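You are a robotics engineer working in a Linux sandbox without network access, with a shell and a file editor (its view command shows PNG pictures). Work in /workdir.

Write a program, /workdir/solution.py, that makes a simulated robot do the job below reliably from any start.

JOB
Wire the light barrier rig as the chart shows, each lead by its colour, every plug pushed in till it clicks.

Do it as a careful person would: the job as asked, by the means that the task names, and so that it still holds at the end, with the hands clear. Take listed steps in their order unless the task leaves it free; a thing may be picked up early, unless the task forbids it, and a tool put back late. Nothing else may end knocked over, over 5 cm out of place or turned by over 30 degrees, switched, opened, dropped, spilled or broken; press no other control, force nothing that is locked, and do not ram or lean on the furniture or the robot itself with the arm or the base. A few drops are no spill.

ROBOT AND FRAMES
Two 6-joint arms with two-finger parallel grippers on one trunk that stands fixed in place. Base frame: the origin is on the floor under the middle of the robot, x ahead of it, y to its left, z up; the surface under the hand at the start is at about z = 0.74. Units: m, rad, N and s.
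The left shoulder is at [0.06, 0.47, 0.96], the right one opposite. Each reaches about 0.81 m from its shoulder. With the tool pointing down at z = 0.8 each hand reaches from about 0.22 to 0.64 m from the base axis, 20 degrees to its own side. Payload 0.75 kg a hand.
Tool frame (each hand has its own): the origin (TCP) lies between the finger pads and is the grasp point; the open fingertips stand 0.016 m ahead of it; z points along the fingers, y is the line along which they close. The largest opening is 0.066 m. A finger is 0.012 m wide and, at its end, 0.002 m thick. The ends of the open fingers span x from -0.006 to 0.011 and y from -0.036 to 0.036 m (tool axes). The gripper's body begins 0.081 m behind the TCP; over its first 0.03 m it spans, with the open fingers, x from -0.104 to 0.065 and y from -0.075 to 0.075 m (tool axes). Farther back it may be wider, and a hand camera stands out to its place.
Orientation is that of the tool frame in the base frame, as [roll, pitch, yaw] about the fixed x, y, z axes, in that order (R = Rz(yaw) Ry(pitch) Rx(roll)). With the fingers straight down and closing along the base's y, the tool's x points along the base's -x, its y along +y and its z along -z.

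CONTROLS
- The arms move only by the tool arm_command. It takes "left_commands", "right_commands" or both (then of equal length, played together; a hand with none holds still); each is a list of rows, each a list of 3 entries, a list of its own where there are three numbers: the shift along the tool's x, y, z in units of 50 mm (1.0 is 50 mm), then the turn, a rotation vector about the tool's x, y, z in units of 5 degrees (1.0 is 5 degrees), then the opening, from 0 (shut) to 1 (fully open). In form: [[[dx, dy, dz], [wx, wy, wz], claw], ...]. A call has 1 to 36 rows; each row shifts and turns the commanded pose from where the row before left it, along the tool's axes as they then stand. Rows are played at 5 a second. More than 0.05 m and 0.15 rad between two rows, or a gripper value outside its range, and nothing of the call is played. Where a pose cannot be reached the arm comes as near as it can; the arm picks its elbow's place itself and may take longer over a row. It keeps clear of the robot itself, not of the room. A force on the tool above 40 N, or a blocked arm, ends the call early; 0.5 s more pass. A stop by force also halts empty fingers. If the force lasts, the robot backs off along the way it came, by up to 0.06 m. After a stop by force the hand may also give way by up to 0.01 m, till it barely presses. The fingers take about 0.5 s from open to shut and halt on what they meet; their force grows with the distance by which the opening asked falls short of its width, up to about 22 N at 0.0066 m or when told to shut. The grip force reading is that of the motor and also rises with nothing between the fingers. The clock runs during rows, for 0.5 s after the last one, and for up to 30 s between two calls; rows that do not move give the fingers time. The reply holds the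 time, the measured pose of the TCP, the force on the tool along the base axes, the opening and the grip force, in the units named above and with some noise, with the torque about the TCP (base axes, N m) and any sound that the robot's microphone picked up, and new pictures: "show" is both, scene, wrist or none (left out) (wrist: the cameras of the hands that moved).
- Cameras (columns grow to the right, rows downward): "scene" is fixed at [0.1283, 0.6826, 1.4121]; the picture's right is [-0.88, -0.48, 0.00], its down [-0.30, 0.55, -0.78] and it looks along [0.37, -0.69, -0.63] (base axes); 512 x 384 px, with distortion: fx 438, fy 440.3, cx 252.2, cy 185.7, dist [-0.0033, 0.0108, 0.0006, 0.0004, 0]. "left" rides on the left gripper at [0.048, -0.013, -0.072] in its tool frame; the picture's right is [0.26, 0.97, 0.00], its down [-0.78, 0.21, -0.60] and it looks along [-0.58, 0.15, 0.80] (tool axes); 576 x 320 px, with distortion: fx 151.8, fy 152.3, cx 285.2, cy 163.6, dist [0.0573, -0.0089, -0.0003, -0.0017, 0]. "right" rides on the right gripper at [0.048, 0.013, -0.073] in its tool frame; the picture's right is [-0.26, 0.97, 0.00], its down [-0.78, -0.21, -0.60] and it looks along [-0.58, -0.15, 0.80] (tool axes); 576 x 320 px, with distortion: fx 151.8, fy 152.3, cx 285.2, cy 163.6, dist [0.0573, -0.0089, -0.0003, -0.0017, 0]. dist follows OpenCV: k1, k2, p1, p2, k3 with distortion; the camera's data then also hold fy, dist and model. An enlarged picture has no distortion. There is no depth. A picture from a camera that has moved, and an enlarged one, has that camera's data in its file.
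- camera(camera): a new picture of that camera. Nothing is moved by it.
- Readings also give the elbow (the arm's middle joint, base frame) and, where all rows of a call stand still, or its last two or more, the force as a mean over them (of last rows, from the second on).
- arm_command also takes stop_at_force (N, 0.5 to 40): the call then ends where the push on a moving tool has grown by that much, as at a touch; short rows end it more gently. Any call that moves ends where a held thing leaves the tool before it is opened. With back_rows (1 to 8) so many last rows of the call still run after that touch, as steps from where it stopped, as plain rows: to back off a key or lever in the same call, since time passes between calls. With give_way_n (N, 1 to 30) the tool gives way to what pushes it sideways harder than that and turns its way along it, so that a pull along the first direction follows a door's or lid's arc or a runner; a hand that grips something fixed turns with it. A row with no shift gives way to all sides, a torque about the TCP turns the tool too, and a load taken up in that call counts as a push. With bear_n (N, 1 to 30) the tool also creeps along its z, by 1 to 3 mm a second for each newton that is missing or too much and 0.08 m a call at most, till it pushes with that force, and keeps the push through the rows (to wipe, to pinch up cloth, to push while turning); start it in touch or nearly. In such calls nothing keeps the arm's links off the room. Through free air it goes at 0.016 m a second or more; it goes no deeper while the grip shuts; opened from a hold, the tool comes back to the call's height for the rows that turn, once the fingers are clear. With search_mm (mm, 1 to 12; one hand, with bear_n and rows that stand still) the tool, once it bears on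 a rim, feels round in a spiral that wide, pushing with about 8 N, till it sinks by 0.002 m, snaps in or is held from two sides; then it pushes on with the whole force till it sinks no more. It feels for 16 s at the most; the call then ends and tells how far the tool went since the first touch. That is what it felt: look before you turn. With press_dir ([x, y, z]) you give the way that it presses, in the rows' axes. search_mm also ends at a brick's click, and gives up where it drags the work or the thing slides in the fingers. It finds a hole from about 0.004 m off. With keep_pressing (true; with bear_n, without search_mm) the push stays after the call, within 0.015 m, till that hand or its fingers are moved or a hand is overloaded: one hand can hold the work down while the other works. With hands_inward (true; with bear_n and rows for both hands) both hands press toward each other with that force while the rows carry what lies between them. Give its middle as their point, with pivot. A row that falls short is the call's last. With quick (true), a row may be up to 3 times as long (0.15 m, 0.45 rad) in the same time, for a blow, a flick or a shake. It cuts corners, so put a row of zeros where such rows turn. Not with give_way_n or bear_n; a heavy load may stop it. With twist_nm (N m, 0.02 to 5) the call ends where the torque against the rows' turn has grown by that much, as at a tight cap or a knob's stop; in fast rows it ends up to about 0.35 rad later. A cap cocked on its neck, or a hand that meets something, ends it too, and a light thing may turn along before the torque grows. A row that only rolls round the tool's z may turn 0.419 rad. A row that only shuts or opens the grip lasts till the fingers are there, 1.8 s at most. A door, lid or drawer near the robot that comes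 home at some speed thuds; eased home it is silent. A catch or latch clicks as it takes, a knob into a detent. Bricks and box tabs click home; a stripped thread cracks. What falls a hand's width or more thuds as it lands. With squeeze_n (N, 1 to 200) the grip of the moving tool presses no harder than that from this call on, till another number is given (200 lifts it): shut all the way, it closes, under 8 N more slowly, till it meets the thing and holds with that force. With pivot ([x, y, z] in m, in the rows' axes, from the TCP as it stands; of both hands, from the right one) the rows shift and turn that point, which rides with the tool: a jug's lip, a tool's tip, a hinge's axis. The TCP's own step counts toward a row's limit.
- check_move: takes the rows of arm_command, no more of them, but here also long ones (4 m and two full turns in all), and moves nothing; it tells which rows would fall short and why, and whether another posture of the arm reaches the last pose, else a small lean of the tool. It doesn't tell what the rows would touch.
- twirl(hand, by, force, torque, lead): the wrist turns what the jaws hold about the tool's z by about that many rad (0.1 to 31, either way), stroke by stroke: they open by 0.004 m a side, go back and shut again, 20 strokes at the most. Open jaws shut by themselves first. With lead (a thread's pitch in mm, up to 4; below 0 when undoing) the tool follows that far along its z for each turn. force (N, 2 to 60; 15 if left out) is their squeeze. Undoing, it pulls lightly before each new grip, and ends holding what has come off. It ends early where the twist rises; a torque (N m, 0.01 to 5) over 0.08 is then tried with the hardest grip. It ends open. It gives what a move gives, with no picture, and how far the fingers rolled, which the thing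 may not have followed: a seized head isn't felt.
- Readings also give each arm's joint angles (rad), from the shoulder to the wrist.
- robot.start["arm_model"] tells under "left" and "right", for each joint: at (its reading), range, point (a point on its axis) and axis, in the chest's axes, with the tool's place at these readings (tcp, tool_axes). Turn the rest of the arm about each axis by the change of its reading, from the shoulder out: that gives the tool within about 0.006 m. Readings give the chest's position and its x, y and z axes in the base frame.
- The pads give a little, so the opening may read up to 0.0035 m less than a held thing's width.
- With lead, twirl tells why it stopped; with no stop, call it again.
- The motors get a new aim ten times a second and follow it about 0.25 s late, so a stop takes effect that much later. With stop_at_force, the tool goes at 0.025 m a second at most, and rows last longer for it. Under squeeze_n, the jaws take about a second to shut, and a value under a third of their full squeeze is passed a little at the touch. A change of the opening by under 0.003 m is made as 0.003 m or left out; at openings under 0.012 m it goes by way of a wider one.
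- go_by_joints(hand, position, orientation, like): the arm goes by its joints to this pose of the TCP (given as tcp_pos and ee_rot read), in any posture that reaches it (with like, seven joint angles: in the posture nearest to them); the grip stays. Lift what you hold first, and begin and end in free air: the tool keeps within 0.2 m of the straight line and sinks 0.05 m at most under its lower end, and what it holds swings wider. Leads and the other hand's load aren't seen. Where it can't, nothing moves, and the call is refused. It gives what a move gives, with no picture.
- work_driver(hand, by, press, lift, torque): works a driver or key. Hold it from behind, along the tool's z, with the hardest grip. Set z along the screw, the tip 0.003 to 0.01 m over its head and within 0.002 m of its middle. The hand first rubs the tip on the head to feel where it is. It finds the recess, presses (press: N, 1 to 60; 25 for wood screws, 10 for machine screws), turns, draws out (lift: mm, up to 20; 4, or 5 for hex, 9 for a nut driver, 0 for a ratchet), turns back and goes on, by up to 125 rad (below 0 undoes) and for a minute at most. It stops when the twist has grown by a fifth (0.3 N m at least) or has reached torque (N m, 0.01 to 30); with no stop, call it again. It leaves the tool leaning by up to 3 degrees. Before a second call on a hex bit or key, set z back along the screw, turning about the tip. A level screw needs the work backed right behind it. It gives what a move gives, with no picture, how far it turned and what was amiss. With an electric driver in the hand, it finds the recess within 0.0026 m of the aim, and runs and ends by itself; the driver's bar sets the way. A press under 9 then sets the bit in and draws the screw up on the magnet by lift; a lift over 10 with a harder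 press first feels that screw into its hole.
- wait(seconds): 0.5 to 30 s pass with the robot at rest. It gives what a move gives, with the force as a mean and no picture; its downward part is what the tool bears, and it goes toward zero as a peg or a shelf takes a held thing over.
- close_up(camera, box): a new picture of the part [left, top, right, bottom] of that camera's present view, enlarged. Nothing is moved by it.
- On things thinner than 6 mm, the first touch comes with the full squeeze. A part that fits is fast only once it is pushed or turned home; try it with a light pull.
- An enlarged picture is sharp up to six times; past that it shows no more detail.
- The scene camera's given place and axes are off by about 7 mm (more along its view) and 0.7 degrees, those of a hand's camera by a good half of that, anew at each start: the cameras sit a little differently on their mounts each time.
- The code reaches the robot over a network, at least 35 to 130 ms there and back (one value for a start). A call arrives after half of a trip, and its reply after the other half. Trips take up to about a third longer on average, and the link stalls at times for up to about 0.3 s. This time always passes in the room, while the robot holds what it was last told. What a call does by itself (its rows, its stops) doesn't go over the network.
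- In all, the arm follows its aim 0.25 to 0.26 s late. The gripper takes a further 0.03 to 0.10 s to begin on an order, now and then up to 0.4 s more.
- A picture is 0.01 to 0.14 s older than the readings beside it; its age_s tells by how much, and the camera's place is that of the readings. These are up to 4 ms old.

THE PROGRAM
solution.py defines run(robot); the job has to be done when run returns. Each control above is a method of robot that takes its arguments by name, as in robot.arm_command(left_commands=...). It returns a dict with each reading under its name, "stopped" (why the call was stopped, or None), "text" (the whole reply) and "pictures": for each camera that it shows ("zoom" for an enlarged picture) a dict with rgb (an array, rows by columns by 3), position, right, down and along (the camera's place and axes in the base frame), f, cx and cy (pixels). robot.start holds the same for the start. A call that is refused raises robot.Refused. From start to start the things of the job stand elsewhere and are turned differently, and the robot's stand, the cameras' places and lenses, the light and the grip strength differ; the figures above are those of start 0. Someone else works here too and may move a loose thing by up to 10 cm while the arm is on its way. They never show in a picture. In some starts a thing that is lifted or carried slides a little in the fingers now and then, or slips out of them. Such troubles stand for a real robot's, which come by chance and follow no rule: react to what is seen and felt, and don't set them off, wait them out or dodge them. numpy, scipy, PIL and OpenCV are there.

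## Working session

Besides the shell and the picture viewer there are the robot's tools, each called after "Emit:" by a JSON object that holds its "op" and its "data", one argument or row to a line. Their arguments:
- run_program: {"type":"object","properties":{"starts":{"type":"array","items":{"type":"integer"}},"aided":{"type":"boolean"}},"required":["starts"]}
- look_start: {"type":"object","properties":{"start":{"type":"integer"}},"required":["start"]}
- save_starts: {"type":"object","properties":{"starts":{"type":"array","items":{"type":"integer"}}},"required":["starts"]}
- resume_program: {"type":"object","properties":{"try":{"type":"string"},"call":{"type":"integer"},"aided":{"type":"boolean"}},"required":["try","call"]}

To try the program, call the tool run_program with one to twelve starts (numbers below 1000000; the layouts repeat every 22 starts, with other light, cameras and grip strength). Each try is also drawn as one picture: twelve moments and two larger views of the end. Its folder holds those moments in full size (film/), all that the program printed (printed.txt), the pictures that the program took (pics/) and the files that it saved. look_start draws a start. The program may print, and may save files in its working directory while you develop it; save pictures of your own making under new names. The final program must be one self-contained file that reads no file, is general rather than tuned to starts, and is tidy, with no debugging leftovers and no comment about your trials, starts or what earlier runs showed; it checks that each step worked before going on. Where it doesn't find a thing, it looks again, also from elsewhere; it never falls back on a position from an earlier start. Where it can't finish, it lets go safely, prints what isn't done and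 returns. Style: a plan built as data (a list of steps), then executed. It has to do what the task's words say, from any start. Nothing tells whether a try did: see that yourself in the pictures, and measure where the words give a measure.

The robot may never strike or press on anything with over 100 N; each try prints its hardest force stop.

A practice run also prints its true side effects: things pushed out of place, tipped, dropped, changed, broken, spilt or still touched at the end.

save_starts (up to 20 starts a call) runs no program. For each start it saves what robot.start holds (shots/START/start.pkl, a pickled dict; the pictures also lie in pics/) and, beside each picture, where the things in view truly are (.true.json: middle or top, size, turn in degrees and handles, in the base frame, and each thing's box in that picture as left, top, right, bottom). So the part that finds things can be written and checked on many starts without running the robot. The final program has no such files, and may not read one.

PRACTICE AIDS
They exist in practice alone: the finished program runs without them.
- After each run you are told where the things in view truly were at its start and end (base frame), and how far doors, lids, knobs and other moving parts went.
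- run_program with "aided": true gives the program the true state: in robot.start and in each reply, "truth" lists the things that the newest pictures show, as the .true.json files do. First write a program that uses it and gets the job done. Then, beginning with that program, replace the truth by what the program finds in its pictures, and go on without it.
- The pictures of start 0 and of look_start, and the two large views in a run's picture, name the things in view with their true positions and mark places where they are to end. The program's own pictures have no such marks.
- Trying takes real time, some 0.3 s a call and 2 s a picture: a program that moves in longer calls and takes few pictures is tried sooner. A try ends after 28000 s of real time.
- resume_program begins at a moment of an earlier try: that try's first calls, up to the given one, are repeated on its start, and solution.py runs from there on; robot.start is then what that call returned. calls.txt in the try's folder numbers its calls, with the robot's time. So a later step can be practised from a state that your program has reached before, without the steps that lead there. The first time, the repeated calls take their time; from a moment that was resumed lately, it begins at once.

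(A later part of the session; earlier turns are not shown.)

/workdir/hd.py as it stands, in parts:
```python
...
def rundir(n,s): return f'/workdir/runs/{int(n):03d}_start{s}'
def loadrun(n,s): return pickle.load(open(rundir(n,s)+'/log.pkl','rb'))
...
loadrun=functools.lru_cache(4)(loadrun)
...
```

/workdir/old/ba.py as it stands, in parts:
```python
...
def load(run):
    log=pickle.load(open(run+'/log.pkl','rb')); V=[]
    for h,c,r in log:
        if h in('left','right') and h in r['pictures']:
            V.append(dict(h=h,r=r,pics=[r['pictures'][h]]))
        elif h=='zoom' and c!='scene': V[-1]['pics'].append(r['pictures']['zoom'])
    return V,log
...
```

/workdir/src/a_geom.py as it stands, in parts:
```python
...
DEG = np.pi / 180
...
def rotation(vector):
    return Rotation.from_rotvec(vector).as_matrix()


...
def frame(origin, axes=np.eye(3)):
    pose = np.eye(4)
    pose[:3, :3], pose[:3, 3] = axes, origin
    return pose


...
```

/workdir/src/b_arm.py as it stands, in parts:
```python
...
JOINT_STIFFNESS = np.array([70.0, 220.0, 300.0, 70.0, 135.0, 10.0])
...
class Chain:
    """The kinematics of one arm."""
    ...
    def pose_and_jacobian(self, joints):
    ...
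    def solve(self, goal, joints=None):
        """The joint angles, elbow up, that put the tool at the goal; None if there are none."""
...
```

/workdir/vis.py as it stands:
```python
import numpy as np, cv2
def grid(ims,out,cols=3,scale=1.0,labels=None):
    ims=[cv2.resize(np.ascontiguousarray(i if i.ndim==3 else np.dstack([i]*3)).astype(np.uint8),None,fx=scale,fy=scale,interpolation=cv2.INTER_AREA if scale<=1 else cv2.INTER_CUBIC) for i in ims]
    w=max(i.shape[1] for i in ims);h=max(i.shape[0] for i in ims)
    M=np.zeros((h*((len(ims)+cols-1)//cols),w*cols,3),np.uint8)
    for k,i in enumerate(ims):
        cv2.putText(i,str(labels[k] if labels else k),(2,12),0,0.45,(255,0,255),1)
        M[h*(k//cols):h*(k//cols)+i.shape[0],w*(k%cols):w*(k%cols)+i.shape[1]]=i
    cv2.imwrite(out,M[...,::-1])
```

```bash
cd /workdir && grep -v -E "^(left_|right_|chest|clock|left joints|right joints)" runs/013_start0/out.txt | cut -c1-400 | tail -20; python - <<'E'
import pickle
L=pickle.load(open('runs/019_start0/log.pkl','rb'))[0]
print(L[144][2]['text'][:1500]); print(L[144][2].keys())
E
```

```text
left 29.1 to [0.53   0.3302 0.7763] err [ 0.2 -4.9  9.5] [-1.  -0.6  0.2] F [-12.3, 4.1, 2.6] open 0.0139 22.0 None []
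      [0.524, 0.321, 0.775] 91
left 30.2 to [0.537  0.3307 0.7763] err [ 0.7 -5.5  9.6] [-1.1 -0.5  0.1] F [-11.2, 3.3, 3.1] open 0.0139 21.6 None []
      [0.531, 0.322, 0.775] 91
the left tool went since the first touch: [0.0047, 0.0, 0.0004]
stops so far: 2, the hardest at 40 N
stopped in row 10 (left hand): the force on the tool passed its limit at 40 N (the readings are from after the stop); the commanded pose is now the measured one
      [0.541, 0.323, 0.775] 91
the left tool went since the first touch: [0.0029, 0.0002, 0.0002]
stops so far: 3, the hardest at 40 N
stopped in row 10 (left hand): the force on the tool passed its limit at 40 N (the readings are from after the stop); the commanded pose is now the measured one
      [0.541, 0.323, 0.777] 89
the left tool went since the first touch: [0.0005, 0.0002, -0.0005]
stops so far: 4, the hardest at 40 N
stopped in row 10 (left hand): the force on the tool passed its limit at 40 N (the readings are from after the stop); the commanded pose is now the measured one
      [0.541, 0.324, 0.776] 90
stops so far: 4, the hardest at 40 N
      [0.541, 0.324, 0.775] 91
stops so far: 4, the hardest at 40 N
      [0.541, 0.324, 0.775] 91
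clock: 134.1
left_tcp_pos: [0.5428, 0.0397, 0.7859]
left_ee_rot: [-2.85, 0.32, -3.061]
left_contact_force: [-6.0, 7.2, 1.6]
left_moment: [-0.19, -0.3, 0.0]
left_opening: 0.0138
left_grasp_force: 21.7
left_joint angles: [0.735, 0.99, 0.0, 0.946, -0.03, 0.777, 0.784]
left_elbow: [0.2699, 0.2801, 1.0751]
right_tcp_pos: [0.307, -0.4276, 1.0486]
right_ee_rot: [-3.105, 0.021, -2.85]
right_contact_force: [0.3, -0.2, -0.4]
right_moment: [0.02, -0.02, 0.03]
right_opening: 0.066
right_grasp_force: 0.0
right_joint angles: [0.197, -0.374, 0.0, 1.986, -0.033, 1.504, -0.093]
right_elbow: [0.0071, -0.4809, 1.261]
left joints allow a turn about the tool's z of: [3.84, -2.269]
chest position: [-0.0001, -0.0, 0.9601]
chest axes: [[1.0, 0.0, 0.0001], [0.0, 1.0, 0.0], [-0.0001, 0.0, 1.0]]
stops so far: 1, the hardest at 40 N
stopped in row 1 (left hand): the force on the tool passed its limit at 40 N (the readings are from after the stop); the commanded pose is now the measured one
dict_keys(['stopped', 'text', 'clock', 'left_tcp_pos', 'left_ee_rot', 'left_contact_force', 'left_moment', 'left_opening', 'left_grasp_force', 'left_joint angles', 'left_elbow', 'right_tcp_pos', 'right_ee_rot', 'right_contact_force', 'right_moment', 'right_opening', 'right_grasp_force', 'right_joint angles', 'right_elbow', "left joints allow a turn about the tool's z of", 'chest position', 'chest axes', 'stops so far', 'stopped in row 1 (left hand)', 'truth', 'pictures'])
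```

```bash
cd /workdir && cat > aims.py <<'E'
from hd import *
def aims(n,s):
    """per arm_command call: side, aim joints, read joints"""
    L=loadrun(n,s)[0];st=L[0][2];ch={h:Chain(st,h) for h in('left','right')}
    rp=lambda r,h:frame(r[h+'_tcp_pos'],Rotation.from_euler('xyz',r[h+'_ee_rot']).as_matrix())
    A={h:rp(st,h) for h in ch};out={}
    for i,(nm,kw,r) in enumerate(L):
        if nm!='arm_command':continue
        h='left' if 'left_commands' in kw else 'right'
        for d,w,c in kw[h+'_commands']: A[h]=A[h]@frame(np.array(d)*.05,rotation(np.array(w)*5*DEG))
        if r['stopped'] or 'out of reach' in r['text']:A[h]=rp(r,h)
        q=np.array(r[h+'_joint angles'])[ch[h].used]
        qa=ch[h].solve(A[h],q);qr=ch[h].solve(rp(r,h),q)
        out[i]=dict(h=h,qa=qa,q=qr,J=ch[h].pose_and_jacobian(q)[1],F=np.array(r[h+'_contact_force']),M=np.array(r[h+'_moment']),t=r['clock'],n=len(kw[h+'_commands']))
    return out
E
cat > t1.py <<'E'
from aims import *
np.set_printoptions(precision=1)
R=[];C=[]
for s in (0,1,8):
    O=aims(19,s)
    calls=[int(re.findall(r'\[(\d+) t=',l)[0]) for l in open(rundir(19,s)+'/out.txt') if l.startswith('  held')]
    for c in calls:
        k=[c+2+i for i in range(6)]
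        if not all(i in O for i in k):continue
        D=np.array([O[i]['qa']-O[i]['q'] for i in k])*1e3
        R.append(D-np.median(D,0));C.append((D-np.median(D,0))[:,None,:]*O[k[0]]['J'][None,:3])
        if s==0 and c in(129,406):
            for i in range(c+2,c+19):
                if i in O and i-1 in O: print(i,'cmd',(O[i]['qa']-O[i-1]['qa'])*1e3,'mv',(O[i]['q']-O[i-1]['q'])*1e3,'d',(O[i]['qa']-O[i]['q'])*1e3,'%.2f'%(O[i]['t']-O[i-1]['t']))
R=np.array(R);C=np.array(C)
print(R.std(0));np.set_printoptions(precision=2);print(C.std((0,1)));print(C.sum(-1).std(0))
E
python t1.py
```

```text
132 cmd [ -7.9  16.7 -29.1   7.5   9.3 -14.2] mv [ -6.5  15.5 -27.8   4.1  11.9 -14.5] d [ -5.   -2.9   9.9   2.1 -15.8  -8.8] 0.70
133 cmd [ -7.7  15.3 -29.7   8.8  11.2 -10.1] mv [ -9.6  17.8 -28.3  19.7   5.6 -23.2] d [ -3.   -5.3   8.5  -8.9 -10.3   4.3] 0.90
134 cmd [ -1.8   6.2 -18.8 -11.2  13.6  11.9] mv [ -3.1   9.5 -24.9 -10.1  14.4  12.2] d [ -1.7  -8.7  14.6 -10.  -11.1   3.9] 0.90
135 cmd [ -1.2   2.7  -6.1   7.9   5.6 -14.6] mv [ -1.2   1.2  -0.5   7.   -0.4 -13.3] d [-1.7 -7.2  9.  -9.1 -5.1  2.6] 0.80
136 cmd [ -2.4   7.4 -17.5  -0.5  11.5  -0.4] mv [ -3.3   4.4 -14.3   2.5   9.7  -5.1] d [ -0.8  -4.1   5.7 -12.1  -3.3   7.3] 0.70
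137 cmd [ -1.5   9.1 -15.5  -1.5   7.8   1.4] mv [  0.8   5.7 -13.   -3.7  12.4  10.8] d [-3.1 -0.7  3.2 -9.9 -7.9 -2.1] 0.80
138 cmd [ -4.2   8.4 -12.6   5.3   0.5 -14.1] mv [ 0.3  5.2 -7.5  2.2  3.6 -7.8] d [ -7.6   2.5  -1.8  -6.8 -10.9  -8.4] 0.80
139 cmd [-12.3  -0.8  -2.   -2.7  -1.6   0. ] mv [-0.2  5.5 -8.1 -0.6  4.  -1.7] d [-19.6  -3.7   4.2  -8.9 -16.5  -6.7] 0.70
140 cmd [-13.1   1.4  -6.6  -2.    0.7  -1.3] mv [ -3.1   4.3  -7.6   5.2   0.2 -11.8] d [-29.7  -6.6   5.2 -16.2 -16.    3.9] 0.80
141 cmd [-14.6   5.3 -14.3  -1.    4.5  -3.4] mv [-1.9  2.3 -5.   2.8  1.2 -2.9] d [-42.3  -3.7  -4.1 -19.9 -12.8   3.4] 0.80
142 cmd [-13.7   3.   -9.8  -1.6   2.2  -2.2] mv [  0.3   9.3 -18.6  -1.4  16.3   4.3] d [-56.3 -10.    4.7 -20.1 -26.9  -3.1] 0.80
143 cmd [-13.1   1.7  -7.1  -2.4   0.8  -1.1] mv [-0.3  2.2 -4.1  2.2  3.3 -1.3] d [-69.1 -10.4   1.7 -24.6 -29.3  -2.9] 0.70
144 cmd [69.4 12.9 -6.9 23.1 35.7  8.7] mv [ 0.3  2.4 -5.2 -1.6  6.3  5.8] d [0. 0. 0. 0. 0. 0.] 1.00
145 cmd [ 0.4 -7.8  2.4 -3.1 -2.3  0.7] mv [ 0.7  0.1 -1.  -2.4  2.3  2.4] d [-0.4 -7.9  3.4 -0.7 -4.6 -1.7] 0.70
146 cmd [  52.5 -125.5  233.1  -47.8 -110.8   89.9] mv [  50.  -113.5  236.9  -45.7 -121.9   83.3] d [  2.1 -19.9  -0.4  -2.8   6.5   4.9] 1.80
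147 cmd [ 368.9 -177.6  438.2 -360.2  106.7  579.1] mv [ 372.1 -214.7  443.2 -386.   110.9  598.9] d [ -1.1  17.2  -5.3  23.    2.3 -14.9] 3.10
409 cmd [-10.3  14.8 -31.5  13.2  19.3 -19. ] mv [ -8.5  11.7 -27.1  16.6  15.5 -23.1] d [ -2.9   4.3  -4.4  26.6  -1.6 -17.6] 0.70
410 cmd [ -8.1  16.3 -31.2   0.   18.   -4.1] mv [-12.   16.5 -27.9  15.4  13.1 -21. ] d [ 1.   4.1 -7.8 11.2  3.3 -0.7] 0.80
411 cmd [ -0.1   8.4 -20.8 -16.4  14.3  17.4] mv [  0.1  12.1 -30.2 -17.5  24.1  18.8] d [ 0.8  0.4  1.7 12.3 -6.5 -2. ] 0.80
412 cmd [ -2.6   1.7  -1.4   8.9  -9.7 -13.9] mv [-0.2  2.  -3.1  1.9 -9.8 -3. ] d [ -1.7   0.1   3.4  19.3  -6.4 -13. ] 0.80
413 cmd [ -5.    4.9  -9.2   6.5  15.6 -10.5] mv [ -6.3   4.   -4.3  10.9  11.9 -10. ] d [ -0.4   1.1  -1.4  14.8  -2.7 -13.5] 0.70
414 cmd [ -1.2   6.9 -16.6  -7.3   5.1  -2.6] mv [  0.4   4.  -13.5  -3.9   8.   -8.4] d [-2.   4.  -4.5 11.4 -5.7 -7.7] 0.80
415 cmd [ -3.2   7.2 -11.9   0.5   1.7   9.2] mv [  0.5   6.4 -11.4  -2.5   4.7   9.4] d [-5.8  4.7 -5.  14.4 -8.7 -7.9] 0.80
416 cmd [-12.9  -1.   -1.7  -2.1  -1.9   0. ] mv [-2.3  1.4 -1.6  7.6 -2.7 -3.2] d [-16.4   2.3  -5.1   4.6  -7.9  -4.7] 0.80
417 cmd [-14.2   1.8  -7.4  -1.1   1.1  -1.8] mv [ -1.    5.1 -10.   -6.1   4.9   5.2] d [-29.5  -0.9  -2.5   9.6 -11.7 -11.7] 0.70
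418 cmd [-15.1   4.1 -12.2  -0.4   3.5  -3.3] mv [-0.7  2.1 -4.4 -0.6  2.5 -4.2] d [-44.    1.1 -10.3   9.8 -10.7 -10.7] 0.90
419 cmd [-13.8   1.   -5.8  -1.5   0.2  -1.2] mv [ -0.3   4.8 -11.   -3.    9.4   7. ] d [-57.5  -2.7  -5.2  11.4 -19.9 -18.9] 0.70
420 cmd [-14.    1.6  -7.   -1.5   0.8  -1.5] mv [-1.1  2.2 -5.3  3.6  5.2 -4.7] d [-70.4  -3.3  -6.9   6.3 -24.2 -15.7] 0.80
421 cmd [-13.4   0.1  -4.   -2.   -0.8  -0.4] mv [-0.9  0.4 -1.3  2.9  2.2 -2.3] d [-82.9  -3.6  -9.5   1.3 -27.3 -13.9] 0.80
422 cmd [-13.1  -0.8  -2.1  -2.2  -1.7  -0.1] mv [-1.1  0.4  0.9  3.8 -4.9 -0.7] d [-94.9  -4.8 -12.6  -4.7 -24.1 -13.2] 0.80
423 cmd [-13.6   0.8  -5.6  -1.5   0.   -1. ] mv [-1.3 -0.3  0.9  4.9 -0.4 -8.5] d [-107.3   -3.7  -19.1  -11.   -23.6   -5.7] 0.70
424 cmd [-12.7  -1.   -1.8  -2.2  -2.   -0. ] mv [-5.2  2.2 -9.7 -4.3  3.  -2.7] d [-114.8   -6.9  -11.2   -8.9  -28.6   -3. ] 0.90
[[ 4.7  6.2  6.5  5.4  5.8  5.1]
 [ 2.4  1.4  3.2  4.7  3.7  5.5]
 [ 2.   1.9  3.9  4.2  4.7  5.1]
 [ 3.8  1.6  3.2  4.   3.5  5.8]
 [ 5.1  1.9  3.9  4.6  4.   4.7]
 [13.3  1.8  3.9  5.7  4.9  5.8]]
[[1.26 0.38 1.12 0.42 0.57 0.  ]
 [2.98 0.36 0.95 0.38 0.7  0.  ]
 [0.   1.73 1.35 0.14 0.23 0.  ]]
[[0.95 2.63 2.34]
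 [0.63 1.   0.36]
 [0.57 0.83 0.49]
 [0.79 1.77 0.43]
 [1.2  2.51 0.45]
 [2.87 6.23 0.42]]
```

```bash
cd /workdir && cat > t1.py <<'E'
from aims import *
np.set_printoptions(precision=2)
R=[];S=[];T=[];Dd=[]
for s in (0,1,8):
    O=aims(19,s)
    calls=[int(re.findall(r'\[(\d+) t=',l)[0]) for l in open(rundir(19,s)+'/out.txt') if l.startswith('  held')]
    for c in calls:
        k=[c+3+i for i in range(4)]
        if not all(i in O for i in k):continue
        D=np.array([O[i]['qa']-O[i]['q'] for i in k])*1e3
        tau=np.array([-O[i]['J'].T@np.r_[O[i]['F'],O[i]['M']] for i in k])
        if abs(D-D.mean(0)).max()>20: continue
        Dd+=list(D-D.mean(0));T+=list(tau-tau.mean(0))
        N=D-tau/JOINT_STIFFNESS*1e3
        R+=list((N-N.mean(0))@O[k[0]]['J'].T*(4/3)**.5);S+=list((D-D.mean(0))@O[k[0]]['J'].T*(4/3)**.5)
R=np.array(R);S=np.array(S);T=np.array(T);Dd=np.array(Dd)
print(len(R),'aim noise',R.std(0),'pose noise',S.std(0));print(np.corrcoef(S.T));print('tau sd',T.std(0))
from scipy.stats import kurtosis
print(kurtosis(S,0))
S=S.reshape(-1,4,6);print('lag1',(S[:,1:]*S[:,:-1]).mean((0,1))/(S*S).mean((0,1)))
# zero-motion calls
L=loadrun(19,0)[0];O=aims(19,0)
for i in O:
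    if i-1 in O and O[i]['h']==O[i-1]['h'] and abs(O[i]['qa']-O[i-1]['qa']).max()<1e-4 and i<400: print(i,O[i]['n'],O[i]['J']@(O[i]['q']-O[i-1]['q'])*1e3)
E
python t1.py
```

```text
176 aim noise [2.13 2.59 2.76 7.34 7.82 8.41] pose noise [0.52 0.66 0.42 2.54 2.7  2.45]
[[ 1.    0.06  0.22  0.09 -0.06  0.05]
 [ 0.06  1.    0.01  0.29 -0.03  0.18]
 [ 0.22  0.01  1.    0.13 -0.22 -0.1 ]
 [ 0.09  0.29  0.13  1.   -0.19  0.06]
 [-0.06 -0.03 -0.22 -0.19  1.    0.03]
 [ 0.05  0.18 -0.1   0.06  0.03  1.  ]]
tau sd [0.27 0.49 0.85 0.09 0.43 0.06]
[-0.49  1.85  0.74  0.15  0.01 -0.28]
lag1 [-0.13  0.01 -0.17  0.01  0.09 -0.17]
89 2 [-0.4   0.5  -0.7  -0.78 -2.16 -8.21]
112 2 [-0.   -0.    0.    1.88  0.02  0.67]
127 2 [ 0.6  -1.01 -0.09 -0.27 -7.02  0.5 ]
151 2 [ 0.5   0.4   0.3   1.81 -4.04  0.67]
154 2 [0.  0.1 0.  0.  0.  0. ]
169 2 [ 0.6  -0.6  -0.1  -1.57 -2.25 -1.32]
193 2 [ 1.    0.4   0.3   3.71 -5.05 -0.67]
196 2 [ 1.    0.3   0.4  -0.09 -5.99  0.98]
211 2 [ 0.2  -0.9  -0.3  -0.36  4.25  0.62]
235 2 [ 0.4  -0.2   0.1  -1.91 -1.97 -0.69]
238 2 [0. 0. 0. 0. 0. 0.]
253 2 [-0.  -0.2  0.   0.  -0.  -0. ]
280 2 [ 0.2   0.2   0.   -0.01 -1.   -2.  ]
283 2 [ 0.6   0.2   0.    0.88 -4.01 -1.65]
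298 2 [ 0.1  -1.1   0.2  -4.33 -4.26 -9.32]
303 2 [ 0.    0.1   0.    1.98 -1.9  -0.32]
319 2 [ 0.81 -0.7  -1.1  -6.93 -2.1  -6.4 ]
351 2 [-0.4  -0.2  -0.3  -2.16  3.84  1.24]
354 2 [ 0.1 -0.2 -0.1  0.   0.   0. ]
369 2 [ 0.3   0.1  -0.3  -0.24 -1.98 -0.  ]
389 2 [ 0.4  -0.9   0.2  -1.68 -2.15  2.28]
```

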